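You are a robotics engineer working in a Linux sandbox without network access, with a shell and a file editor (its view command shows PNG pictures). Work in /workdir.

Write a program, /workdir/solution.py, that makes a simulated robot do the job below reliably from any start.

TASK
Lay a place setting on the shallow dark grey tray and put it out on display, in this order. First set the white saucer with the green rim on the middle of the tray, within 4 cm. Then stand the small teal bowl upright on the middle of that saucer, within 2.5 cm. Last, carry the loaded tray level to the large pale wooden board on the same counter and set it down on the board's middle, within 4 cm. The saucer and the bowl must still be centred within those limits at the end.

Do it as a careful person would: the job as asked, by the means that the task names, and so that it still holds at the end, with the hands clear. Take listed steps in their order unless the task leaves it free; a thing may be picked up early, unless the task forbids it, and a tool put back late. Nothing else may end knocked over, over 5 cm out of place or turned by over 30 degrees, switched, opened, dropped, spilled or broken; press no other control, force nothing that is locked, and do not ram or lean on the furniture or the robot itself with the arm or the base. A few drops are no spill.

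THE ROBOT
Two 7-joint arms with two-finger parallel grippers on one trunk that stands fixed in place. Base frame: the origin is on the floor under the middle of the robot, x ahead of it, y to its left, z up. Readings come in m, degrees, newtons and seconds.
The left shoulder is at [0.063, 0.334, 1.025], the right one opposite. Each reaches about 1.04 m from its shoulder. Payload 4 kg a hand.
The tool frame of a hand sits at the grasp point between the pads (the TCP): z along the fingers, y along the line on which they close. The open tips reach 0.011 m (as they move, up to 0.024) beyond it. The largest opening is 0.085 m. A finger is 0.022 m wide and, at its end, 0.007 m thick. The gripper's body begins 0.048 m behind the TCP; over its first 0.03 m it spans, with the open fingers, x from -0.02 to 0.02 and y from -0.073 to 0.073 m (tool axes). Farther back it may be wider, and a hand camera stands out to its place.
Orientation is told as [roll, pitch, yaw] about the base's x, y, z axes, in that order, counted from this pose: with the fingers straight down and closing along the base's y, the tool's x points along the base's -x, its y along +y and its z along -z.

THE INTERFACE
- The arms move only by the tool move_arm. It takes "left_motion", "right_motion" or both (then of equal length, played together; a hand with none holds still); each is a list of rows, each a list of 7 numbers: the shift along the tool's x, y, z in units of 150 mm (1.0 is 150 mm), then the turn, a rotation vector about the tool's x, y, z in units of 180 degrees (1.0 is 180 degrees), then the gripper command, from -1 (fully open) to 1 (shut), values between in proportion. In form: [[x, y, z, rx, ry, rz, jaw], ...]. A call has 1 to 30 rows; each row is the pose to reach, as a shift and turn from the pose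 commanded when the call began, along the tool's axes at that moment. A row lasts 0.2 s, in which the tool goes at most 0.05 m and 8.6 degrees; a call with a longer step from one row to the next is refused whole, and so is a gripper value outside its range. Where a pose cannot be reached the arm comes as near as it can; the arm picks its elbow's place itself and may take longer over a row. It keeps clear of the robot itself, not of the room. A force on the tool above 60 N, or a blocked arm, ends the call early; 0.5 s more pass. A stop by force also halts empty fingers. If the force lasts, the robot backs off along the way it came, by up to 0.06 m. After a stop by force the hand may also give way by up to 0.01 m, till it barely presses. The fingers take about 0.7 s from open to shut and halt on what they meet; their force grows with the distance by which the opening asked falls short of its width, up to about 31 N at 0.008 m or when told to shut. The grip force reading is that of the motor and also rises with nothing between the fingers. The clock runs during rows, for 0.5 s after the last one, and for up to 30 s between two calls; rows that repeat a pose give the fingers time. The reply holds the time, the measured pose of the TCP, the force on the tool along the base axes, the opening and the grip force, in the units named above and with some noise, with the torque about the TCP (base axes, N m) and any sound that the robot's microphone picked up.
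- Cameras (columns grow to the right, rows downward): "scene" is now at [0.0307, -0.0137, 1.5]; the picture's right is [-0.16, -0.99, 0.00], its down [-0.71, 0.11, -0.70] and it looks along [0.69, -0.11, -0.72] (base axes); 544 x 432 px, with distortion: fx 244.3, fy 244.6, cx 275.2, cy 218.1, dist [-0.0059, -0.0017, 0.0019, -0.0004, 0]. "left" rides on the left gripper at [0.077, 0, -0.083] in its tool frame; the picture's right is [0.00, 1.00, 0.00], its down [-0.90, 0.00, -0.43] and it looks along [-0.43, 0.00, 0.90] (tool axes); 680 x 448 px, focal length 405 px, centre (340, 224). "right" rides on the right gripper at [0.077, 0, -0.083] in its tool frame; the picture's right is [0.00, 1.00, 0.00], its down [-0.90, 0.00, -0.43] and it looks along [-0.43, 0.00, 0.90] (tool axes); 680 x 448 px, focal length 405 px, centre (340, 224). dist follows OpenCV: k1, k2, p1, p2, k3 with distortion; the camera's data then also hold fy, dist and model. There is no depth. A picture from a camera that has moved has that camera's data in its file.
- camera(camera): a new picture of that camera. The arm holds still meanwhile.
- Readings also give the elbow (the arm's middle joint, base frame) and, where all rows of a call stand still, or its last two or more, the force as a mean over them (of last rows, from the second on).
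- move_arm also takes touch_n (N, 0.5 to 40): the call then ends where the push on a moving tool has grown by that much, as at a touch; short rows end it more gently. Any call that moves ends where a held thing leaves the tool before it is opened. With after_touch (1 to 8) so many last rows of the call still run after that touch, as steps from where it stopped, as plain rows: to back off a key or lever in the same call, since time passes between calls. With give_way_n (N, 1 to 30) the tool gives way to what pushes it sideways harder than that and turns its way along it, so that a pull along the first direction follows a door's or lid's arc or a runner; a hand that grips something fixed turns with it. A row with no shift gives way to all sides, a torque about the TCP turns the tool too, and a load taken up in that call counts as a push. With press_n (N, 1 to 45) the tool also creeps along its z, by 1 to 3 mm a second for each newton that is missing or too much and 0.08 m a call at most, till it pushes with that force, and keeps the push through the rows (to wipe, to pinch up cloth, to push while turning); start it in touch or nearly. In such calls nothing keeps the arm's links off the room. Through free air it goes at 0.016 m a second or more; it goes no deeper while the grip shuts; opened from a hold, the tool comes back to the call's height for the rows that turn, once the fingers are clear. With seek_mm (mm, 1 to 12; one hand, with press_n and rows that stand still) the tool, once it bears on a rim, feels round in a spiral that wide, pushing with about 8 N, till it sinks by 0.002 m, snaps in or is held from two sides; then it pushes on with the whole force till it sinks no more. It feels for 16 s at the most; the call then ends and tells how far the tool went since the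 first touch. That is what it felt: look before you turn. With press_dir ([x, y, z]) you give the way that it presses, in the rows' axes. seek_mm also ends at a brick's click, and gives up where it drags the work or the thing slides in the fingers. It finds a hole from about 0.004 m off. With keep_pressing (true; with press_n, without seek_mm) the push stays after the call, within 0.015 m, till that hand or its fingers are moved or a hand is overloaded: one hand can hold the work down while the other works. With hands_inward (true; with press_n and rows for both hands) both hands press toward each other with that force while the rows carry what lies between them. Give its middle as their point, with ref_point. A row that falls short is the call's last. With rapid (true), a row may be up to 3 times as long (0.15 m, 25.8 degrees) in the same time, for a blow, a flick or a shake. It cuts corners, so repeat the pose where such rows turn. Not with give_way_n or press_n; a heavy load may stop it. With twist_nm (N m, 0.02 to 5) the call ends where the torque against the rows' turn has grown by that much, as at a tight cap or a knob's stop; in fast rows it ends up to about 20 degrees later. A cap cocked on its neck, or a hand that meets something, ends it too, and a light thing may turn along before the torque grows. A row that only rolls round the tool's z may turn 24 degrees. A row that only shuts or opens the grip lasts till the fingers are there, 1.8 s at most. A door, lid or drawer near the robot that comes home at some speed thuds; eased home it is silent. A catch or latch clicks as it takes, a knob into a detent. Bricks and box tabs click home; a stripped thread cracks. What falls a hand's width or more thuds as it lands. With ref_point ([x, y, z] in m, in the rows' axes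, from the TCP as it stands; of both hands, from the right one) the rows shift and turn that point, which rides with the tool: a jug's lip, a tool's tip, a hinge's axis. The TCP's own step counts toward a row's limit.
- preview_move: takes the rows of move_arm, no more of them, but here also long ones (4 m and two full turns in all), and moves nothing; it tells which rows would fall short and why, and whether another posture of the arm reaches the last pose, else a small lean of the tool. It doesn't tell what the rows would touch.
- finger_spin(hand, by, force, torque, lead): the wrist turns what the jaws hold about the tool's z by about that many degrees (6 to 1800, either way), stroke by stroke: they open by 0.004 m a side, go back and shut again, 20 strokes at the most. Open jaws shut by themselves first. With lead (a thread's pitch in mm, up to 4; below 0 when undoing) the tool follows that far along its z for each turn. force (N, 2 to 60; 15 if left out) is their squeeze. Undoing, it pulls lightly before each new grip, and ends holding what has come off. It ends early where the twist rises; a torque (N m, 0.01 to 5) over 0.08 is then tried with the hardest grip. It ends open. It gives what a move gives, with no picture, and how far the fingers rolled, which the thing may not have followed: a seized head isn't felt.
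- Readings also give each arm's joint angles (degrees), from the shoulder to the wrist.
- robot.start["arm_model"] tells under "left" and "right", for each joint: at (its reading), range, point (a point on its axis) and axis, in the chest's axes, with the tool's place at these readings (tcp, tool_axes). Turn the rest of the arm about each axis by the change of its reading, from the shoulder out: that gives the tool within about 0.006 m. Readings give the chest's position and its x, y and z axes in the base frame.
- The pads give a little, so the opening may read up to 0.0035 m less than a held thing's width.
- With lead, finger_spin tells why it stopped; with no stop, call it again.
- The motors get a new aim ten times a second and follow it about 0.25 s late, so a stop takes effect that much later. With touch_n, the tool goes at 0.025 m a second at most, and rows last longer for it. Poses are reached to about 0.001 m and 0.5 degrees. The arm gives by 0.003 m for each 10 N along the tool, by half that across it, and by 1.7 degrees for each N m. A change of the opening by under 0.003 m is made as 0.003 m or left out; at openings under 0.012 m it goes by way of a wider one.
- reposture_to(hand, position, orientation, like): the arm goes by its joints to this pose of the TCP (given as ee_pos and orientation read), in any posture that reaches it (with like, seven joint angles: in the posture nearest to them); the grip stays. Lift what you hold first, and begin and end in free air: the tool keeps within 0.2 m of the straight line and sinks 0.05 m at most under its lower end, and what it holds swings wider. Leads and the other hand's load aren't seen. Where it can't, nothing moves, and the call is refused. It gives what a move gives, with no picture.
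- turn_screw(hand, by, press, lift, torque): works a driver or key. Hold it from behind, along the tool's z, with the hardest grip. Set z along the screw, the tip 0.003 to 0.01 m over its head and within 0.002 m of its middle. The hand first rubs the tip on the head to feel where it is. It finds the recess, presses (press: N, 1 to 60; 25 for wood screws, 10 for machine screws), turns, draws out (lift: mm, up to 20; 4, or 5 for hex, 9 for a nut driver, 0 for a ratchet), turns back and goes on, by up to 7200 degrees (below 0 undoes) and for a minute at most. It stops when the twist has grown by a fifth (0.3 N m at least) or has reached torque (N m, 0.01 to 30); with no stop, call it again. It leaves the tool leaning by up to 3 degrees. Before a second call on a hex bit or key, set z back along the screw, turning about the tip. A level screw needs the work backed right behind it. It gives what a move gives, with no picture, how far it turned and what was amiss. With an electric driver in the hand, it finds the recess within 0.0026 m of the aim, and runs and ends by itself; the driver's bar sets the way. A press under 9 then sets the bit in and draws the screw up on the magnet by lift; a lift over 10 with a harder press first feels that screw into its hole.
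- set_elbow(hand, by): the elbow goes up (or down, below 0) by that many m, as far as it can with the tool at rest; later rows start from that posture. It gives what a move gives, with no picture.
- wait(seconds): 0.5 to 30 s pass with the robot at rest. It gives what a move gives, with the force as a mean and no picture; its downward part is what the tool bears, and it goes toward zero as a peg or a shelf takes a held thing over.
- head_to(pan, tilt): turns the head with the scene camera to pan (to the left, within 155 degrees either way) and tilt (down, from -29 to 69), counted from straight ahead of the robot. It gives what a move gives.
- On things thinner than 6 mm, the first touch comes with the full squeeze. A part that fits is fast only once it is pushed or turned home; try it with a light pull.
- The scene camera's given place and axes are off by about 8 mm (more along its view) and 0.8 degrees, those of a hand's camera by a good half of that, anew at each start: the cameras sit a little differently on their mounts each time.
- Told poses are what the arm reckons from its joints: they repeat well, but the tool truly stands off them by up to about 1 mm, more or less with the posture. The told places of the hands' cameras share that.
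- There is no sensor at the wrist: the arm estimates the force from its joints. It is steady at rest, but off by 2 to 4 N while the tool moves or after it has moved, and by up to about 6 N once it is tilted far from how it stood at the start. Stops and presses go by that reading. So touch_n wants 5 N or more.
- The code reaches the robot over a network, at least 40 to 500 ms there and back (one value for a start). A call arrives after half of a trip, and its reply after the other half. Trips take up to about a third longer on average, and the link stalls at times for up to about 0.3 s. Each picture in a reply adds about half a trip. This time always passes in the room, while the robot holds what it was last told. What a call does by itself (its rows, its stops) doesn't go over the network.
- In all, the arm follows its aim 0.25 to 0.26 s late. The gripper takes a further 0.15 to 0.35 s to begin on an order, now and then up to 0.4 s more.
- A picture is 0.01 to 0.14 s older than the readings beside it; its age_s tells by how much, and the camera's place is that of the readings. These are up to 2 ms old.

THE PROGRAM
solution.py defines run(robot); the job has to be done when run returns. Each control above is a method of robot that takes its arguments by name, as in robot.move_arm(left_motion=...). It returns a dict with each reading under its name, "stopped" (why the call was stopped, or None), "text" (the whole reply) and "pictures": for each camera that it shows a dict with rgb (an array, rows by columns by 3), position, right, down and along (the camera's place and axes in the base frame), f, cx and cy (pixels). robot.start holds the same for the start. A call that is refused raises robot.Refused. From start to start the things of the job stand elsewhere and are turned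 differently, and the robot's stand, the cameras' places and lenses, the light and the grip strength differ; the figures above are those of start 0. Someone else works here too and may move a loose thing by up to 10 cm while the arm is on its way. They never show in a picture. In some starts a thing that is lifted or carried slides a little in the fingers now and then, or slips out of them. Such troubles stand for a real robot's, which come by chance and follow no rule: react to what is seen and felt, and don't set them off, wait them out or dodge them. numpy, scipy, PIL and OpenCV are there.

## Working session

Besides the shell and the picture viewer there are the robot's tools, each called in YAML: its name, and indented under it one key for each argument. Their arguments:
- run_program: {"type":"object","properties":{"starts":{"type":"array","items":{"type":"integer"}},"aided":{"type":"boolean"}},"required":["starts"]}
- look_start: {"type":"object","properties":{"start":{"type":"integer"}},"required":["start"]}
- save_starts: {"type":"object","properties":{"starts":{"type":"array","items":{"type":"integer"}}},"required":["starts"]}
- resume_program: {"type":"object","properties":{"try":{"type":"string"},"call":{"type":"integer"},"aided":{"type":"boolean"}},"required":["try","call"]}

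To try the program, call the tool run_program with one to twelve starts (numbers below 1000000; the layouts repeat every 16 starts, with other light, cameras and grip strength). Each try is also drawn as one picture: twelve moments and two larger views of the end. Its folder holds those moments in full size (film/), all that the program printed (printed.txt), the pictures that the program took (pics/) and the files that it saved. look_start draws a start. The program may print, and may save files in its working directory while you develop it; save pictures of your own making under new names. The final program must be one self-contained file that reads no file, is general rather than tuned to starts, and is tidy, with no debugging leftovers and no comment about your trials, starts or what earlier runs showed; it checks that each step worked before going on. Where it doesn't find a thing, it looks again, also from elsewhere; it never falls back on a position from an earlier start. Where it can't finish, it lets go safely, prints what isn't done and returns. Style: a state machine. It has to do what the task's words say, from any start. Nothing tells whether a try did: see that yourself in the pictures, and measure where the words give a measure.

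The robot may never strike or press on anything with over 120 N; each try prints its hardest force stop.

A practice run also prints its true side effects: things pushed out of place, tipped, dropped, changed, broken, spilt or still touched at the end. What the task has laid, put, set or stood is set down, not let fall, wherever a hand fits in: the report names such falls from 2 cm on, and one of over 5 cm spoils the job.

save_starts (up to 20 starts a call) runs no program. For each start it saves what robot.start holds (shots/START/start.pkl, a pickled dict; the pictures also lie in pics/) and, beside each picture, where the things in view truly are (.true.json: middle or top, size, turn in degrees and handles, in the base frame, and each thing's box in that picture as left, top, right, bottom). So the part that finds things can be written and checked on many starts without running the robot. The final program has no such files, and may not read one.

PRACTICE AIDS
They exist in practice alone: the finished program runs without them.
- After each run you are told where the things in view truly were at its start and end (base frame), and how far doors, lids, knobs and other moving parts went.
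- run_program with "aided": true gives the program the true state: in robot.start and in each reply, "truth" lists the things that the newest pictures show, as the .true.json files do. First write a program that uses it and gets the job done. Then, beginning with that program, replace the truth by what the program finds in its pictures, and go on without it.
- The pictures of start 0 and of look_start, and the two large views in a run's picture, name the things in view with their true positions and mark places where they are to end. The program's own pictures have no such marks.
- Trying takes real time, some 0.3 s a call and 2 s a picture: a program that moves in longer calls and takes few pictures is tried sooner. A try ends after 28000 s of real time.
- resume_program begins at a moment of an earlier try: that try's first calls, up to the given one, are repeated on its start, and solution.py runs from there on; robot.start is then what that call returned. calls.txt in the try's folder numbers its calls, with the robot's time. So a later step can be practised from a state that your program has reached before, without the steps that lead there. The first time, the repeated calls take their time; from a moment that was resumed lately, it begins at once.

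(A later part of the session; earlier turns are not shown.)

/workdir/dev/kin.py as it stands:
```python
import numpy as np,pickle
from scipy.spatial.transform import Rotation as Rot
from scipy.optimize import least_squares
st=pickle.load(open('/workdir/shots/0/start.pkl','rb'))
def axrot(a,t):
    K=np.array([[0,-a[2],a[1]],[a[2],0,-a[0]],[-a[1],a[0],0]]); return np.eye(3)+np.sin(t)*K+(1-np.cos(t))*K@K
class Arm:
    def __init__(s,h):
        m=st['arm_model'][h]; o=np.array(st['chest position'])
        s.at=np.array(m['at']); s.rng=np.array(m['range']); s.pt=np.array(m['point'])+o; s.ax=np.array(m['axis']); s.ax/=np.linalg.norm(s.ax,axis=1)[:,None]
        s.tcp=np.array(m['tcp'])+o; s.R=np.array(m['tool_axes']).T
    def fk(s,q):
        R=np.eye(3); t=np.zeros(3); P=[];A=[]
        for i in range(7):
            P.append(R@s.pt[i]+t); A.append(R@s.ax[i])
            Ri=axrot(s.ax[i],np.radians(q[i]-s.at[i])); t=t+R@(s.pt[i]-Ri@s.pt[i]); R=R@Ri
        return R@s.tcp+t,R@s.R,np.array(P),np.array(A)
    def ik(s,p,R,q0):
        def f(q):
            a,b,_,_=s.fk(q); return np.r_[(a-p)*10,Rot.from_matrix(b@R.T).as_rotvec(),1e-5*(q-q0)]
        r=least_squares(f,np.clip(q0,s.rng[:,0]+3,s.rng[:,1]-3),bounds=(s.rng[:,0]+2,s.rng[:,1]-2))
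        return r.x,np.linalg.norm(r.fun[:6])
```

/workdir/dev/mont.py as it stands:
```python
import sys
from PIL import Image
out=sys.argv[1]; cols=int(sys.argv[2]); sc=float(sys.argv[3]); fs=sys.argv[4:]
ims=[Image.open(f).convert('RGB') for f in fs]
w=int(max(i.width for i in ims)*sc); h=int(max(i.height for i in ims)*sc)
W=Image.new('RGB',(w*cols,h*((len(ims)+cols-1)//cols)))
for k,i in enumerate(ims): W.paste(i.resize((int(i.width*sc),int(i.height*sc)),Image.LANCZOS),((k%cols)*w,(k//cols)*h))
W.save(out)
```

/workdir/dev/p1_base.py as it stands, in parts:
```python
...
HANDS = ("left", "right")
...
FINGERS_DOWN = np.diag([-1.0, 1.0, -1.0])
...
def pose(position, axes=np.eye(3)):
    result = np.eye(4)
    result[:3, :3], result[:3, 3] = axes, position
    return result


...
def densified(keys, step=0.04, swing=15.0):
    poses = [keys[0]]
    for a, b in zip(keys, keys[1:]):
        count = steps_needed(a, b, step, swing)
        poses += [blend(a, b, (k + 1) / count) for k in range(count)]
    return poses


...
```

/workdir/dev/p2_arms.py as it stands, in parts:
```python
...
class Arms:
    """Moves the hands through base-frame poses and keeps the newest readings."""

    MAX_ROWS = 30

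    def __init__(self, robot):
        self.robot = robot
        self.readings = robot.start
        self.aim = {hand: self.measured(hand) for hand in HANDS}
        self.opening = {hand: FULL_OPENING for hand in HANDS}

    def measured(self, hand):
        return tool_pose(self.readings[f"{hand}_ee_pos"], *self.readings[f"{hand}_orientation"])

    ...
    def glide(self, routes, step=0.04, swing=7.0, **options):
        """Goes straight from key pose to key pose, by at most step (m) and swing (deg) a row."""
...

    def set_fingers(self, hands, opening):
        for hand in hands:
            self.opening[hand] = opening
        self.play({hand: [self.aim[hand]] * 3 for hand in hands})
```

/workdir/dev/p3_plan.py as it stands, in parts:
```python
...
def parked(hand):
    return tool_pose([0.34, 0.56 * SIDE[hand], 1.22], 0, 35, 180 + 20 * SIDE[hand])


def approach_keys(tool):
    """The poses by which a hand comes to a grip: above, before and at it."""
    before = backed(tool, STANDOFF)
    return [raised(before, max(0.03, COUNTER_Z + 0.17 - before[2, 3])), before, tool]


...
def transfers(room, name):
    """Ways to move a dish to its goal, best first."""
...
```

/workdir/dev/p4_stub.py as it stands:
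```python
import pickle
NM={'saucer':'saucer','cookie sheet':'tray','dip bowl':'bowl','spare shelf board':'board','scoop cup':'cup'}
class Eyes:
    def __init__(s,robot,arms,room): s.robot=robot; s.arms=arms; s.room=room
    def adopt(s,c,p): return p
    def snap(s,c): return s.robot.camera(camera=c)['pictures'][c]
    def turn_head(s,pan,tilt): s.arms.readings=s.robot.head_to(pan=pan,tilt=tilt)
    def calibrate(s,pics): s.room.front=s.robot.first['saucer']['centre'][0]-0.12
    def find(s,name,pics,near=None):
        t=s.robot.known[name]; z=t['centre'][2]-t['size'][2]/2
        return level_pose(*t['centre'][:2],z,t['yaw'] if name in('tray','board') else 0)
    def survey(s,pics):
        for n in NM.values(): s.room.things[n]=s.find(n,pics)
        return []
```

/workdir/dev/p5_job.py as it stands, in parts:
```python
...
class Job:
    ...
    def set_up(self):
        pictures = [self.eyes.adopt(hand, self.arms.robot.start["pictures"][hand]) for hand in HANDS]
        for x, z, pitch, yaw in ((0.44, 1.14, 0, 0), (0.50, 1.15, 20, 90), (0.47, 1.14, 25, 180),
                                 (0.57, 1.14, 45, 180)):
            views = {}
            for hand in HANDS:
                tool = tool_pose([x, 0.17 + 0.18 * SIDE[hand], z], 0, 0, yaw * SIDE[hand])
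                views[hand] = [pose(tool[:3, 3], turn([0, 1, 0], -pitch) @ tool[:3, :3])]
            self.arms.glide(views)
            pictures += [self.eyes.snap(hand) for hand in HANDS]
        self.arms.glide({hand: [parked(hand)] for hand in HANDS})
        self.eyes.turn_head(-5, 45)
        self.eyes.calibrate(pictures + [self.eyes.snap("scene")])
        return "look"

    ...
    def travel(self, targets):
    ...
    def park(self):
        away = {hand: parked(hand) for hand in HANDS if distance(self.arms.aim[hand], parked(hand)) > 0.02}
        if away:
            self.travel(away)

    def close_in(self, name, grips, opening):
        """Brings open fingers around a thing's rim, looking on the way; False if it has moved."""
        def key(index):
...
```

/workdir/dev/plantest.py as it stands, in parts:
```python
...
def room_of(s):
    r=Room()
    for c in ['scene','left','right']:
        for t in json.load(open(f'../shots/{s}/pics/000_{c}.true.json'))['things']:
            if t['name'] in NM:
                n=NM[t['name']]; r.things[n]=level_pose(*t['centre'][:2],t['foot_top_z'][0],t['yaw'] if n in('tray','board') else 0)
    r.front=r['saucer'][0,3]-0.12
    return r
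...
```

run_program:
  starts: [0]
  aided: true

```text
start 0: the program crashed; ended at 54 s after 38 calls; force stops 0; side effects: none; picture: runs/010_start0/film.png
truly, at the start (base frame, m): saucer middle [0.52, 0.25, 0.999], turned -90.0 degrees; cookie sheet middle [0.724, -0.108, 0.924], turned -98.0 degrees; dip bowl middle [0.594, 0.418, 0.94], turned 37.0 degrees; spare shelf board middle [0.564, -0.486, 0.929], turned 2.0 degrees; scoop cup middle [0.52, 0.25, 0.952], turned -90.0 degrees
truly, at the end (base frame, m): saucer middle [0.725, -0.105, 0.928], turned -103.0 degrees; cookie sheet middle [0.724, -0.108, 0.924], turned -98.0 degrees; dip bowl middle [0.594, 0.418, 0.94], turned 37.0 degrees; spare shelf board middle [0.564, -0.486, 0.929], turned 2.0 degrees; slow cooker off button middle [0.555, 0.734, 0.998], slid to -0.0 (shut 0.0, open 0.002); slow cooker lid middle [0.715, 0.765, 1.152], turned -90.0 degrees
truly, parts that move: cutlery stack top drawer slides from 0 (shut) to 410 (open) mm: 0 at the start, 0 to 0 on the way, 0 at the end; slow cooker off button slides from 0 (shut) to 2 (open) mm: -0 at the start, -0 to -0 on the way, -0 at the end; end cabinet drawer slides from 0 (shut) to 410 (open) mm: 0 at the start, 0 to 0 on the way, 0 at the end
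.2 g0.0852 q[72, 19, 34, 86, 25, 46, -55]   
     # 13 l [0.3394, 0.5601, 1.2201] Fz0.3 g0.0852 q[-46, -15, 7, 98, -18, 68, 35] | r [0.3395, -0.5599, 1.2198] Fz1.0 g0.0852 q[61, -47, 35, 98, 51, 92, -34]   
  17.8 s  look
  saucer on the tray: no
  bowl on the saucer: no
  tray on the board: no
  17.8 s  take_dish
     # 19 r [0.4873, 0.1292, 1.0839] Fz-1.2 g0.0296 q[158, -46, 102, 110, 17, 1, -57]   
     # 21 r [0.487, 0.1292, 1.0295] Fz-0.7 g0.0296 q[161, -51, 108, 114, 18, -7, -54]   
     # 23 r [0.4995, 0.1738, 1.01] Fz-0.9 g0.0296 q[170, -52, 115, 109, 22, -9, -59]   
     # 24 r [0.4993, 0.1738, 1.0104] Fz0.0 g0.004 q[170, -52, 115, 109, 23, -9, -59]    saucer[0.519, 0.25, 1.001]y-89t3
     # 25 r [0.499, 0.1734, 1.0315] Fz-4.1 g0.004 q[169, -50, 113, 108, 21, -6, -59]    saucer[0.519, 0.25, 1.021]y-89t3
  32.5 s  carry_dish
     # 27 r [0.6865, -0.1735, 1.026] Fz-2.7 g0.004 q[143, -51, 109, 79, 24, 49, -52]    saucer[0.721, -0.113, 0.973]y-102t28
  38.0 s  lay_saucer
     # 30 r [0.6865, -0.1733, 1.026] Fz-2.6 g0.004 q[143, -51, 109, 79, 24, 49, -52]   
     # 31 r [0.6865, -0.1735, 0.9804] Fz1.8 g0.0048 q[142, -54, 111, 84, 26, 43, -51]    saucer[0.724, -0.107, 0.941]y-103t16
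     # 32 r [0.6865, -0.1727, 0.9788] Fz-2.3 g0.018 q[143, -54, 111, 83, 26, 43, -52]    saucer[0.724, -0.108, 0.937]y-104t12
     # 33 r [0.6863, -0.1732, 0.9514] Fz-0.6 g0.018 q[143, -55, 113, 85, 28, 40, -52]    saucer[0.725, -0.105, 0.928]y-103t0
     # 34 r [0.6697, -0.2008, 0.9896] Fz-0.1 g0.018 q[137, -52, 108, 86, 25, 44, -50]   
     # 35 r [0.6699, -0.2002, 1.0839] Fz-0.3 g0.018 q[138, -47, 104, 75, 21, 57, -51]   
  49.6 s  look
     # 37 r [0.3393, -0.5601, 1.2203] Fz2.0 g0.018 q[49, -41, 39, 98, 42, 82, -25]   
  saucer on the tray: 3 mm off
cpu 1.5
Traceback (most recent call last):
  File "solution.py", line 871, in run
    try: job.run()
         ~~~~~~~^^
  File "solution.py", line 583, in run
    state = getattr(self, state)()
  File "solution.py", line 869, in wrap
    spy.tag=st+':'+str(job.name); return f()
                                         ~^^
  File "solution.py", line 619, in look
    self.undone += [name] * (miss > limit)
                   ~~~~~~~^~~~~~~~~~~~~~~~
TypeError: can't multiply sequence by non-int of type 'numpy.bool'
```

```bash
cd /workdir; head -8 runs/010_start0/printed.txt | cut -c1-250; ls runs/010_start0; python3 dev/mont.py pics/a.png 4 0.55 $(ls runs/010_start0/pics/*.png | grep -v 000_scene | head -16); cd dev; python3 - <<'EOF'
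from kin import *
exec(open('p1_base.py').read()+open('p3_plan.py').read())
np.set_printoptions(precision=0,suppress=True)
for h in HANDS:
    a=Arm(h); P=parked(h)
    for q0 in ([-30,10,0,90,0,50,0],[-45,-15,0,98,0,68,30]):
        q,e=a.ik(P[:3,3],P[:3,:3],np.array(q0,float)); print(h,q,round(e,4),a.fk(q)[2][3]*100)
EOF
```

```text
   0.0 s  set_up
     # 1 l [0.4403, 0.3502, 1.1404] Fz-0.1 g0.0852 q[-33, 12, -39, 78, 8, 92, 175] | r [0.4399, -0.0095, 1.1394] Fz0.3 g0.0852 q[37, 26, -6, 55, 3, 98, 138]    saucer[0.52, 0.25, 0.999]y-90t0 tray[0.724, -0.108, 0.924]y-98t0 bowl[0.594, 0.418, 0.94]y
     # 4 l [0.5004, 0.3501, 1.1509] Fz-0.8 g0.0852 q[-29, 4, -28, 87, 2, 70, 91] | r [0.5004, -0.0105, 1.1502] Fz0.0 g0.0852 q[52, 21, 13, 66, 8, 79, 50]   
     # 7 l [0.4696, 0.3498, 1.1407] Fz1.0 g0.0852 q[-32, -5, -25, 98, -5, 61, 8] | r [0.4702, -0.0102, 1.1404] Fz0.8 g0.0852 q[70, 16, 30, 77, 10, 70, -44]   
     # 10 l [0.5695, 0.3501, 1.1412] Fz-0.7 g0.0852 q[-30, -1, -25, 107, -7, 30, 9] | r [0.5696, -0.0091, 1.1405] Fz1.2 g0.0852 q[72, 19, 34, 86, 25, 46, -55]   
     # 13 l [0.3394, 0.5601, 1.2201] Fz0.3 g0.0852 q[-46, -15, 7, 98, -18, 68, 35] | r [0.3395, -0.5599, 1.2198] Fz1.0 g0.0852 q[61, -47, 35, 98, 51, 92, -34]   
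  17.8 s  look
  saucer on the tray: no
calls.txt
film
film.png
log.pkl
pics
printed.txt
solution.py
left [-27. -17.  19.  98. -10.  67.  28.] 0.0 [ -5.  28. 143.]
left [-43. -15.   9.  97. -17.  68.  34.] 0.0 [ -2.  26. 143.]
right [-27. -17.  19.  98. -10.  67.  28.] 0.0 [ -5. -28. 143.]
right [-43. -15.   9.  97. -17.  68.  34.] 0.0 [ -2. -26. 143.]
```

View /workdir/pics/a.png

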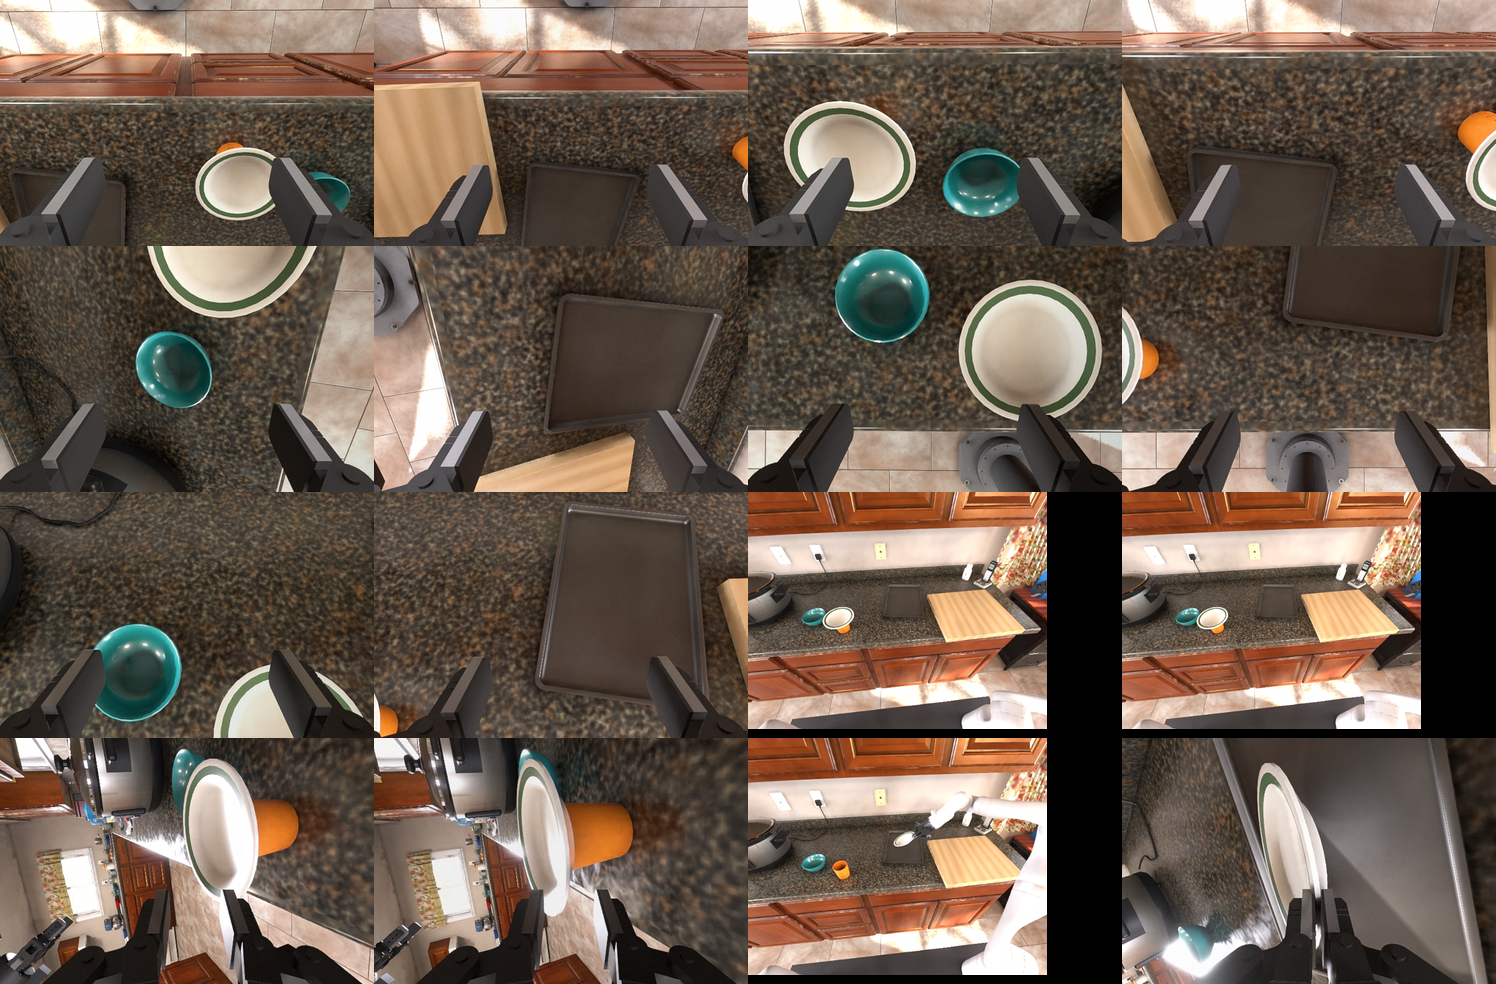

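```bash
cd /workdir/dev; cat > drift.py <<'EOF'
from kin import *
from plantest import *
np.set_printoptions(precision=0,suppress=True)
def follow(a,q,keys):
    p,R,_,_=a.fk(q); q=np.array(q,float); lo=9; worst=0
    for T in densified([pose(p,R)]+keys,0.01,2)[1:]:
        for _ in range(3):
            p,R,P,A=a.fk(q); J=np.vstack([np.cross(A,p-P).T,A.T])
            e=np.r_[T[:3,3]-p,Rot.from_matrix(T[:3,:3]@R.T).as_rotvec()]
            q+=np.degrees(J.T@np.linalg.solve(J@J.T+1e-4*np.eye(6),e))
        lo=min(lo,P[3][2]); worst=max(worst,(np.abs(q)/a.rng[:,1])[[0,1,2,4,5,6]].max())
    return q,lo,worst
if __name__=='__main__':
    r=room_of(0); p=transfers(r,'saucer')[0]; keys=approach_keys(r['saucer']@p.take)
    a=Arm('right')
    print(follow(a,[61,-47,35,98,51,92,-34],keys[:1]))
    for q0 in ([-60,-15,0,97,-25,70,40],[-27,-17,19,98,-10,67,28],[0,-20,30,98,5,68,10],[-90,-20,-30,98,-30,70,40]):
        P=parked('right'); q,e=a.ik(P[:3,3],P[:3,:3],np.array(q0,float)); print(q,follow(a,q,keys[:1]))
EOF
python3 drift.py
```

```text
(array([158., -46., 102., 110.,  20.,   0., -60.]), np.float64(1.3160034395007851), np.float64(0.9034569253876694))
[-60. -15.  -2.  97. -22.  70.  40.] (array([-17.,  45., -74., 107., -73.,   1.,  31.]), np.float64(1.326088476377675), np.float64(0.6558233870590403))
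[-27. -17.  19.  98. -10.  67.  28.] (array([  6.,  26., -29., 108., -96.,  32.,  39.]), np.float64(1.4044071701093062), np.float64(0.609240803687052))
[  1. -22.  33.  98.   4.  66.  13.] (array([  28.,   23.,    1.,  109., -100.,   44.,   37.]), np.float64(1.4126842221773632), np.float64(0.5888596542418151))
[-90. -16. -21.  97. -32.  75.  50.] (array([-112.,  -38., -113.,  107., -109.,   79.,   26.]), np.float64(1.3547218033326827), np.float64(0.7396175109227483))
```

```bash
cd /workdir/dev && python3 - <<'EOF'
s=open('p5_job.py').read()
s=s.replace('''            self.undone += [name] * (miss > limit)
            to_do += [name] * (miss > (wanted if self.rounds <= self.MAX_ROUNDS // 2 else limit))
''','''            if miss > limit:
                self.undone.append(name)
            if miss > (wanted if self.rounds <= self.MAX_ROUNDS // 2 else limit):
                to_do.append(name)
''')
s=s.replace('''        if away:
            self.travel(away)
''','''        if away:
            self.travel(away)
        for hand in HANDS:
            self.arms.rest(hand)
''')
s=s.replace('''        self.arms.glide({hand: [parked(hand)] for hand in HANDS})
''','''        self.arms.glide({hand: [parked(hand)] for hand in HANDS})
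        for hand in HANDS:
            self.arms.rest(hand)
''')
open('p5_job.py','w').write(s)
s=open('p2_arms.py').read()
s=s.replace('''    def set_fingers(''','''    def rest(self, hand):
        """Brings an arm that is high and clear to its parked pose and its resting posture."""
        if np.abs(np.subtract(self.readings[f"{hand}_joint angles"], self.RESTING)).max() > 20:
            target = parked(hand)
            angles = Rotation.from_matrix(target[:3, :3] @ FINGERS_DOWN).as_euler("xyz", degrees=True)
            self.readings = self.robot.reposture_to(hand=hand, position=target[:3, 3].tolist(),
                                                    orientation=angles.tolist(), like=self.RESTING)
            self.aim[hand] = self.measured(hand)

    def set_fingers(''').replace("    MAX_ROWS = 30\n","    MAX_ROWS = 30\n    RESTING = [0, -22, 33, 98, 4, 66, 13]\n")
open('p2_arms.py','w').write(s)
EOF
cat p1_base.py p2_arms.py p3_plan.py p4_stub.py p5_job.py spy.py > ../solution.py
```

```text
(no output)
```

run_program:
  starts: [0]
  aided: true

```text
start 0: the program ran to its end; ended at 163 s after 99 calls; force stops 0; side effects: none; picture: runs/011_start0/film.png
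truly, at the start (base frame, m): saucer middle [0.52, 0.25, 0.999], turned -90.0 degrees; cookie sheet middle [0.724, -0.108, 0.924], turned -98.0 degrees; dip bowl middle [0.594, 0.418, 0.94], turned 37.0 degrees; spare shelf board middle [0.564, -0.486, 0.929], turned 2.0 degrees; scoop cup middle [0.52, 0.25, 0.952], turned -90.0 degrees
truly, at the end (base frame, m): saucer middle [0.564, -0.485, 0.958], turned -118.0 degrees; cookie sheet middle [0.566, -0.485, 0.954], turned -112.0 degrees; dip bowl middle [0.563, -0.487, 0.982], turned 9.0 degrees; spare shelf board middle [0.564, -0.486, 0.929], turned 2.0 degrees; slow cooker off button middle [0.555, 0.734, 0.998], slid to -0.0 (shut 0.0, open 0.002); slow cooker lid middle [0.715, 0.765, 1.152], turned -90.0 degrees
truly, parts that move: cutlery stack top drawer slides from 0 (shut) to 410 (open) mm: 0 at the start, 0 to 0 on the way, 0 at the end; slow cooker off button slides from 0 (shut) to 2 (open) mm: -0 at the start, -0 to -0 on the way, -0 at the end; end cabinet drawer slides from 0 (shut) to 410 (open) mm: 0 at the start, 0 to 0 on the way, 0 at the end; cutlery stack middle drawer slides from 0 (shut) to 410 (open) mm: 0 at the start, 0 to 0 on the way, 0 at the end; erase button slides from 0 (shut) to 2 (open) mm: -0 at the start, -0 to -0 on the way, -0 at the end; play button slides from 0 (shut) to 2 (open) mm: -0 at the start, -0 to -0 on the way, -0 at the end
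ray
     # 76 l [0.6882, 0.0138, 1.0828] Fz-0.5 g0.028 q[24, 28, -20, 89, 76, 34, -85] | r [0.6639, -0.2129, 1.0844] Fz2.3 g0.028 q[19, 19, -1, 90, 29, 38, -45]   
     # 79 l [0.688, 0.0138, 0.9705] Fz0.8 g0.028 q[28, 37, -14, 98, 104, 31, -118] | r [0.6633, -0.2129, 0.9843] Fz1.9 g0.028 q[25, 25, 8, 102, 39, 22, -59]   
     # 82 l [0.7289, 0.0094, 0.942] Fz0.8 g0.028 q[26, 43, -13, 92, 106, 30, -118] | r [0.6958, -0.2176, 0.9464] Fz1.4 g0.028 q[24, 31, 10, 99, 40, 17, -60]   
     # 83 l [0.7282, 0.008, 0.9419] Fz0.3 g0.0028 q[26, 43, -13, 92, 106, 30, -118] | r [0.6958, -0.2173, 0.9464] Fz1.6 g0.0028 q[24, 31, 10, 99, 40, 17, -60]   
     # 84 l [0.7289, 0.0084, 0.9873] Fz-5.6 g0.0028 q[26, 39, -14, 89, 94, 29, -104] | r [0.6955, -0.2167, 0.9921] Fz-3.3 g0.0028 q[20, 28, 4, 95, 36, 25, -54]    saucer[0.722, -0.107, 0.974]y-103t0 tray[0.724, -0.106, 0.97]y-98t0 bowl[0.722, -0.109, 0.997]y23t0
 136.1 s  carry_tray
     # 86 l [0.5996, -0.3752, 0.9865] Fz-3.1 g0.0028 q[56, 64, -25, 38, 74, 51, -72] | r [0.5097, -0.5852, 0.9911] Fz-3.6 g0.0028 q[-62, 15, -33, 119, 10, 9, 1]    saucer[0.563, -0.486, 0.973]y-118t0 tray[0.565, -0.486, 0.968]y-113t0 bowl[0.562, -0.487, 0.996]y9t0
 141.8 s  lower_tray
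     # 90 l [0.6002, -0.3747, 0.9724] Fz-2.0 g0.0028 q[56, 64, -24, 40, 75, 50, -74] | r [0.5108, -0.5844, 0.9766] Fz-1.2 g0.0028 q[-59, 16, -30, 120, 11, 6, 0] stopped in row 8 (right hand): the force on the tool changed by as much as was asked; the    saucer[0.564, -0.485, 0.958]y-118t0 tray[0.566, -0.485, 0.954]y-113t0 bowl[0.563, -0.487, 0.982]y9t0
     # 91 l [0.5997, -0.3744, 0.9727] Fz1.0 g0.022 q[56, 64, -24, 40, 75, 50, -74] | r [0.5108, -0.5844, 0.9766] Fz2.0 g0.022 q[-59, 16, -30, 120, 11, 6, 0]   
     # 92 l [0.5621, -0.3584, 1.0007] Fz-0.7 g0.022 q[57, 57, -23, 50, 76, 51, -79] | r [0.4806, -0.5727, 1.0153] Fz1.7 g0.022 q[-79, 10, -49, 121, 2, 13, 9]   
     # 93 l [0.562, -0.3576, 1.0833] Fz-0.1 g0.022 q[58, 55, -26, 40, 70, 58, -67] | r [0.4803, -0.5721, 1.0844] Fz3.6 g0.022 q[-92, 3, -58, 112, -12, 28, 21]   
 149.8 s  look
     # 96 l [0.3402, 0.5612, 1.2192] Fz0.2 g0.022 q[26, -30, 41, 98, 22, 70, -4] | r [0.3396, -0.5597, 1.2196] Fz0.6 g0.022 q[-98, -17, -26, 96, -35, 77, 53]   
     # 97 l [0.3402, 0.5594, 1.2196] Fz0.5 g0.022 q[1, -21, 33, 98, 4, 66, 13]   
     # 98 r [0.3396, -0.5596, 1.2201] Fz1.7 g0.022 q[0, -22, 33, 98, 4, 66, 14]   
  saucer on the tray: 2 mm off
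  bowl on the saucer: 2 mm off
  tray on the board: 2 mm off
done
cpu 3.7
```

```bash
cd /workdir; sed -n '6,200p' runs/011_start0/printed.txt | cut -c1-260
```

```text
     # 13 l [0.3394, 0.56, 1.2204] Fz0.4 g0.0852 q[-46, -15, 7, 97, -18, 69, 35] | r [0.3401, -0.5601, 1.2199] Fz0.4 g0.0852 q[62, -47, 35, 98, 50, 92, -34]   
     # 14 l [0.34, 0.5592, 1.2198] Fz0.2 g0.0852 q[1, -22, 33, 98, 4, 66, 13]   
     # 15 r [0.3402, -0.5601, 1.2204] Fz1.8 g0.0852 q[1, -22, 33, 98, 4, 66, 14]   
  24.2 s  look
  saucer on the tray: no
  bowl on the saucer: no
  tray on the board: no
  24.2 s  take_dish
     # 21 r [0.4864, 0.129, 1.0826] Fz-1.2 g0.0296 q[28, 23, 0, 109, -100, 44, 36]   
     # 23 r [0.4869, 0.129, 1.0282] Fz-1.4 g0.0296 q[28, 29, 0, 112, -109, 46, 50]   
     # 25 r [0.499, 0.1737, 1.009] Fz-1.3 g0.0296 q[32, 34, -1, 107, -113, 43, 51]   
     # 26 r [0.4983, 0.1737, 1.0103] Fz2.6 g0.004 q[31, 34, -1, 107, -114, 44, 51]    saucer[0.518, 0.249, 1.001]y-89t3
     # 27 r [0.4985, 0.1733, 1.0307] Fz-3.4 g0.004 q[31, 31, -1, 106, -110, 42, 46]    saucer[0.518, 0.249, 1.02]y-89t3
  39.4 s  carry_dish
     # 29 r [0.6859, -0.1727, 1.0255] Fz-0.9 g0.004 q[11, 34, 22, 78, -56, 63, 0]    saucer[0.718, -0.117, 0.98]y-102t26
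  44.6 s  lay_saucer
     # 32 r [0.6858, -0.1726, 1.0257] Fz-1.2 g0.004 q[11, 34, 22, 78, -56, 63, 0]   
     # 33 r [0.686, -0.1743, 0.9841] Fz4.4 g0.0048 q[9, 37, 20, 83, -60, 59, 7]    saucer[0.719, -0.115, 0.945]y-103t21
     # 34 r [0.6867, -0.1738, 0.9856] Fz-0.6 g0.018 q[9, 36, 19, 83, -61, 59, 8]    saucer[0.719, -0.116, 0.942]y-103t19
     # 35 r [0.6858, -0.173, 0.9505] Fz0.4 g0.018 q[9, 39, 19, 84, -61, 56, 9]    saucer[0.722, -0.109, 0.928]y-103t0
     # 36 r [0.6695, -0.2012, 0.9891] Fz-1.3 g0.018 q[7, 34, 20, 85, -58, 60, 8]   
     # 37 r [0.6696, -0.2002, 1.0835] Fz-0.2 g0.018 q[8, 30, 22, 74, -52, 70, -5]   
  57.1 s  look
     # 39 r [0.3396, -0.5602, 1.2197] Fz1.5 g0.018 q[4, -22, 34, 98, 5, 66, 12]   
  saucer on the tray: 2 mm off
  bowl on the saucer: no
  tray on the board: no
  61.1 s  take_dish
     # 43 l [0.5149, 0.4183, 1.0849] Fz0.7 g0.038 q[83, -35, 90, 104, 1, 48, 82]   
     # 45 l [0.5154, 0.4176, 1.0022] Fz0.9 g0.038 q[88, -41, 98, 114, 7, 35, 84]    bowl[0.628, 0.353, 0.94]y34t0
     # 47 l [0.5151, 0.4175, 1.0617] Fz0.3 g0.038 q[85, -37, 92, 107, 2, 44, 83]   
  the bowl has been moved
  70.5 s  look
     # 49 l [0.3398, 0.5612, 1.2205] Fz1.2 g0.038 q[-1, -21, 33, 98, 2, 66, 16]   
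  saucer on the tray: 2 mm off
  bowl on the saucer: no
  tray on the board: no
  73.9 s  take_dish
     # 53 l [0.6082, 0.4299, 1.0843] Fz-0.1 g0.038 q[2, 24, 47, 92, -64, 73, 72]   
     # 55 l [0.6079, 0.4296, 1.0017] Fz0.3 g0.038 q[-1, 29, 45, 101, -72, 68, 85]   
     # 57 l [0.636, 0.4098, 0.9653] Fz0.7 g0.038 q[1, 34, 42, 101, -77, 64, 87]   
     # 58 l [0.636, 0.4101, 0.9654] Fz0.6 g0.008 q[1, 34, 42, 101, -77, 64, 87]   
     # 59 l [0.6356, 0.4102, 1.0057] Fz-1.3 g0.008 q[3, 31, 44, 98, -72, 66, 80]    bowl[0.628, 0.353, 0.98]y34t1
  88.9 s  carry_dish
     # 61 l [0.7296, -0.0526, 1.0078] Fz-1.6 g0.0044 q[50, 45, 46, 74, -64, 40, 22]    bowl[0.723, -0.111, 0.977]y25t5
  95.2 s  stand_bowl
     # 64 l [0.7296, -0.0524, 1.008] Fz-1.6 g0.0044 q[50, 45, 46, 74, -64, 40, 22]   
     # 65 l [0.7294, -0.0523, 0.9795] Fz-0.3 g0.0044 q[49, 46, 42, 76, -68, 36, 27] stopped in row 13 (left hand): the force on the tool changed by as much as was asked; the    bowl[0.721, -0.111, 0.952]y23t2
     # 66 l [0.7306, -0.0528, 0.9796] Fz0.0 g0.022 q[49, 46, 42, 76, -67, 36, 27]    bowl[0.722, -0.111, 0.952]y23t0
     # 67 l [0.7017, -0.0321, 1.0158] Fz-0.2 g0.022 q[51, 39, 44, 81, -64, 37, 26]   
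     # 68 l [0.7019, -0.0314, 1.084] Fz0.3 g0.022 q[54, 37, 50, 74, -57, 46, 17]   
 104.7 s  look
     # 70 l [0.34, 0.5603, 1.2202] Fz0.3 g0.022 q[86, 18, 161, 98, -35, 79, 56]   
     # 71 l [0.34, 0.56, 1.2202] Fz-0.3 g0.022 q[1, -21, 34, 98, 4, 66, 14]   
  saucer on the tray: 2 mm off
  bowl on the saucer: 2 mm off
  tray on the board: no
 116.5 s  take_tray
     # 76 l [0.6882, 0.0138, 1.0828] Fz-0.5 g0.028 q[24, 28, -20, 89, 76, 34, -85] | r [0.6639, -0.2129, 1.0844] Fz2.3 g0.028 q[19, 19, -1, 90, 29, 38, -45]   
     # 79 l [0.688, 0.0138, 0.9705] Fz0.8 g0.028 q[28, 37, -14, 98, 104, 31, -118] | r [0.6633, -0.2129, 0.9843] Fz1.9 g0.028 q[25, 25, 8, 102, 39, 22, -59]   
     # 82 l [0.7289, 0.0094, 0.942] Fz0.8 g0.028 q[26, 43, -13, 92, 106, 30, -118] | r [0.6958, -0.2176, 0.9464] Fz1.4 g0.028 q[24, 31, 10, 99, 40, 17, -60]   
     # 83 l [0.7282, 0.008, 0.9419] Fz0.3 g0.0028 q[26, 43, -13, 92, 106, 30, -118] | r [0.6958, -0.2173, 0.9464] Fz1.6 g0.0028 q[24, 31, 10, 99, 40, 17, -60]   
     # 84 l [0.7289, 0.0084, 0.9873] Fz-5.6 g0.0028 q[26, 39, -14, 89, 94, 29, -104] | r [0.6955, -0.2167, 0.9921] Fz-3.3 g0.0028 q[20, 28, 4, 95, 36, 25, -54]    saucer[0.722, -0.107, 0.974]y-103t0 tray[0.724, -0.106, 0.97]y-98t0 bowl[0.722, -0.109, 0.997]y23
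 136.1 s  carry_tray
     # 86 l [0.5996, -0.3752, 0.9865] Fz-3.1 g0.0028 q[56, 64, -25, 38, 74, 51, -72] | r [0.5097, -0.5852, 0.9911] Fz-3.6 g0.0028 q[-62, 15, -33, 119, 10, 9, 1]    saucer[0.563, -0.486, 0.973]y-118t0 tray[0.565, -0.486, 0.968]y-113t0 bowl[0.562, -0.487, 0.996]
 141.8 s  lower_tray
     # 90 l [0.6002, -0.3747, 0.9724] Fz-2.0 g0.0028 q[56, 64, -24, 40, 75, 50, -74] | r [0.5108, -0.5844, 0.9766] Fz-1.2 g0.0028 q[-59, 16, -30, 120, 11, 6, 0] stopped in row 8 (right hand): the force on the tool changed by as much as was asked; the    saucer
     # 91 l [0.5997, -0.3744, 0.9727] Fz1.0 g0.022 q[56, 64, -24, 40, 75, 50, -74] | r [0.5108, -0.5844, 0.9766] Fz2.0 g0.022 q[-59, 16, -30, 120, 11, 6, 0]   
     # 92 l [0.5621, -0.3584, 1.0007] Fz-0.7 g0.022 q[57, 57, -23, 50, 76, 51, -79] | r [0.4806, -0.5727, 1.0153] Fz1.7 g0.022 q[-79, 10, -49, 121, 2, 13, 9]   
     # 93 l [0.562, -0.3576, 1.0833] Fz-0.1 g0.022 q[58, 55, -26, 40, 70, 58, -67] | r [0.4803, -0.5721, 1.0844] Fz3.6 g0.022 q[-92, 3, -58, 112, -12, 28, 21]   
 149.8 s  look
     # 96 l [0.3402, 0.5612, 1.2192] Fz0.2 g0.022 q[26, -30, 41, 98, 22, 70, -4] | r [0.3396, -0.5597, 1.2196] Fz0.6 g0.022 q[-98, -17, -26, 96, -35, 77, 53]   
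     # 97 l [0.3402, 0.5594, 1.2196] Fz0.5 g0.022 q[1, -21, 33, 98, 4, 66, 13]   
     # 98 r [0.3396, -0.5596, 1.2201] Fz1.7 g0.022 q[0, -22, 33, 98, 4, 66, 14]   
  saucer on the tray: 2 mm off
  bowl on the saucer: 2 mm off
  tray on the board: 2 mm off
done
cpu 3.7
```

```bash
cd /workdir; ls; ls dev runs; wc -l dev/p*.py dev/spy.py; cat dev/p1_base.py dev/p2_arms.py
```

```text
dev
pics
runs
shots
solution.py
start0
dev:
drift.py
geo.py
kin.py
lib0.py
mont.py
p1_base.py
p2_arms.py
p3_plan.py
p4_stub.py
p5_job.py
plantest.py
spy.py
t1.py
t2.py
t3.py
t4.py
t5.py

runs:
002_start0
003_start0
004_start0
005_start0
006_start0
007_start0
008_start0
009_start0
010_start0
011_start0
  141 dev/p1_base.py
   86 dev/p2_arms.py
  328 dev/p3_plan.py
   14 dev/p4_stub.py
  274 dev/p5_job.py
   23 dev/plantest.py
   46 dev/spy.py
  912 total
"""Lay a saucer and a bowl on a tray, then carry the tray to a wooden board.

A state machine: LOOK finds the things with both arms drawn aside and chooses the first step
that is not done. Every step plans its grip, checks it with the hand cameras, acts, and goes
back to LOOK, so that one check covers misplaced, moved and slipped things alike.

Poses are 4 x 4 matrices in the base frame. A thing's pose is the middle of its foot, z up.
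"""
from dataclasses import dataclass
from itertools import combinations, product

import cv2
import numpy as np
from scipy.optimize import least_squares
from scipy.spatial.transform import Rotation

# The kitchen (m). Depths count from the counter's front edge, which is measured.
COUNTER_Z = 0.914
COUNTER_DEPTH = 0.61
CABINET_DEPTH, CABINET_Z = 0.32, 1.335

# The things (m).
SAUCER_RADIUS, SAUCER_HEIGHT = 0.0765, 0.0205
BOWL_RADIUS, BOWL_HEIGHT = 0.0585, 0.051
CUP_RADIUS, CUP_HEIGHT = 0.036, 0.075
TRAY_HALF, TRAY_HEIGHT = np.array([0.115, 0.165]), 0.020
BOARD_HALF, BOARD_HEIGHT = np.array([0.18, 0.21]), 0.030
TRAY_FLOOR, SAUCER_WELL = 0.004, 0.008

# The robot (m).
HANDS = ("left", "right")
SIDE = {"left": 1, "right": -1}
SHOULDER = np.array([0.063, 0.334, 1.025])
UPPER_ARM, FOREARM, WRIST_TO_TCP = 0.421, 0.314, 0.3095
FULL_OPENING, FINGER_REACH, FINGER_HALF_WIDTH = 0.085, 0.0248, 0.011
FINGERS_DOWN = np.diag([-1.0, 1.0, -1.0])
UP = np.array([0.0, 0.0, 1.0])


class Setback(Exception):
    """A step went wrong; looking again and retrying may still get it done."""


# ---------------------------------------------------------------------------------- geometry

def unit(v):
    return np.asarray(v, float) / np.linalg.norm(v)


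def heading(degrees):
    return np.array([np.cos(np.radians(degrees)), np.sin(np.radians(degrees)), 0.0])


def turn(axis, degrees):
    return Rotation.from_rotvec(unit(axis) * np.radians(degrees)).as_matrix()


def pose(position, axes=np.eye(3)):
    result = np.eye(4)
    result[:3, :3], result[:3, 3] = axes, position
    return result


def level_pose(x, y, z, yaw=0.0):
    return pose([x, y, z], turn(UP, yaw))


def tool_pose(position, roll, pitch, yaw):
    """The pose of a tool whose orientation is told as the robot tells it."""
    turned = Rotation.from_euler("xyz", [roll, pitch, yaw], degrees=True)
    return pose(position, turned.as_matrix() @ FINGERS_DOWN)


def moved(start, shift):
    return pose(start[:3, 3] + shift, start[:3, :3])


def raised(start, height):
    return moved(start, UP * height)


def backed(tool, distance):
    return moved(tool, -distance * tool[:3, 2])


def placed(frame, points):
    return points @ frame[:3, :3].T + frame[:3, 3]


def local(frame, points):
    return (points - frame[:3, 3]) @ frame[:3, :3]


def rotvec(a, b):
    return Rotation.from_matrix(a[:3, :3].T @ b[:3, :3]).as_rotvec()


def angle_between(a, b):
    return np.degrees(np.linalg.norm(rotvec(a, b)))


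def distance(a, b):
    return np.linalg.norm(a[:3, 3] - b[:3, 3])


def offset(a, b):
    """The level distance between two poses."""
    return np.linalg.norm(a[:2, 3] - b[:2, 3])


def yaw_of(frame):
    return np.degrees(np.arctan2(frame[1, 0], frame[0, 0]))


def tilt_of(frame):
    return np.degrees(np.arccos(np.clip(frame[2, 2], -1, 1)))


def blend(a, b, share):
    axes = a[:3, :3] @ Rotation.from_rotvec(rotvec(a, b) * share).as_matrix()
    return pose(a[:3, 3] + (b[:3, 3] - a[:3, 3]) * share, axes)


def steps_needed(a, b, step, swing):
    return max(1, int(np.ceil(max(distance(a, b) / step, angle_between(a, b) / swing))))


def densified(keys, step=0.04, swing=15.0):
    poses = [keys[0]]
    for a, b in zip(keys, keys[1:]):
        count = steps_needed(a, b, step, swing)
        poses += [blend(a, b, (k + 1) / count) for k in range(count)]
    return poses


def eased(count):
    """Shares of a way in equal times, starting and ending softly (peak speed 1.5 x the mean)."""
    t = np.arange(1, count + 1) / count
    return t * t * (3 - 2 * t)


# -------------------------------------------------------------------------------------- arms

class Arms:
    """Moves the hands through base-frame poses and keeps the newest readings."""

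    MAX_ROWS = 30
    RESTING = [0, -22, 33, 98, 4, 66, 13]

    def __init__(self, robot):
        self.robot = robot
        self.readings = robot.start
        self.aim = {hand: self.measured(hand) for hand in HANDS}
        self.opening = {hand: FULL_OPENING for hand in HANDS}

    def measured(self, hand):
        return tool_pose(self.readings[f"{hand}_ee_pos"], *self.readings[f"{hand}_orientation"])

    def gap(self, hand):
        return self.readings[f"{hand}_finger_gap"]

    def holds(self, hand):
        """Whether the shut fingers have a rim between them."""
        return self.opening[hand] == 0 and 0.0012 < self.gap(hand) < 0.02

    def rows(self, hand, poses):
        aim, jaw = self.aim[hand], 1 - 2 * self.opening[hand] / FULL_OPENING
        return [[*(local(aim, p[:3, 3]) / 0.15).tolist(), *(rotvec(aim, p) / np.pi).tolist(), jaw]
                for p in poses]

    def can_follow(self, routes):
        """Whether the hands reach all of their key poses (equally many a hand) in order."""
        motions = {f"{hand}_motion": self.rows(hand, keys) for hand, keys in routes.items()}
        try:
            return "fall short" not in self.robot.preview_move(**motions)["text"]
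        except self.robot.Refused:
            return False

    def play(self, paths, **options):
        """Runs a pose per row for each hand; returns why that was stopped, or None."""
        length = len(next(iter(paths.values())))
        for first in range(0, length, self.MAX_ROWS):
            part = {hand: path[first:first + self.MAX_ROWS] for hand, path in paths.items()}
            motions = {f"{hand}_motion": self.rows(hand, poses) for hand, poses in part.items()}
            self.readings = self.robot.move_arm(**motions, **options)
            stopped = self.readings["stopped"]
            for hand, poses in part.items():
                actual = self.measured(hand)
                if distance(actual, poses[-1]) > 0.015 or angle_between(actual, poses[-1]) > 5:
                    stopped = stopped or f"the {hand} hand fell short"
            for hand, poses in part.items():
                self.aim[hand] = self.measured(hand) if stopped else poses[-1]
            if stopped:
                return stopped
        return None

    def glide(self, routes, step=0.04, swing=7.0, **options):
        """Goes straight from key pose to key pose, by at most step (m) and swing (deg) a row."""
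        paths = {hand: [self.aim[hand]] for hand in routes}
        for keys in zip(*routes.values()):
            ends = {hand: (paths[hand][-1], key) for hand, key in zip(routes, keys)}
            count = max(steps_needed(a, b, step, swing) for a, b in ends.values())
            for hand, (a, b) in ends.items():
                paths[hand] += [blend(a, b, (k + 1) / count) for k in range(count)]
        return self.play({hand: path[1:] + path[-1:] for hand, path in paths.items()}, **options)

    def go(self, routes, **options):
        """Like glide, for moves that have to arrive."""
        stopped = self.glide(routes, **options)
        if stopped:
            raise Setback(stopped)

    def rest(self, hand):
        """Brings an arm that is high and clear to its parked pose and its resting posture."""
        if np.abs(np.subtract(self.readings[f"{hand}_joint angles"], self.RESTING)).max() > 20:
            target = parked(hand)
            angles = Rotation.from_matrix(target[:3, :3] @ FINGERS_DOWN).as_euler("xyz", degrees=True)
            self.readings = self.robot.reposture_to(hand=hand, position=target[:3, 3].tolist(),
                                                    orientation=angles.tolist(), like=self.RESTING)
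            self.aim[hand] = self.measured(hand)

    def set_fingers(self, hands, opening):
        for hand in hands:
            self.opening[hand] = opening
        self.play({hand: [self.aim[hand]] * 3 for hand in hands})
```

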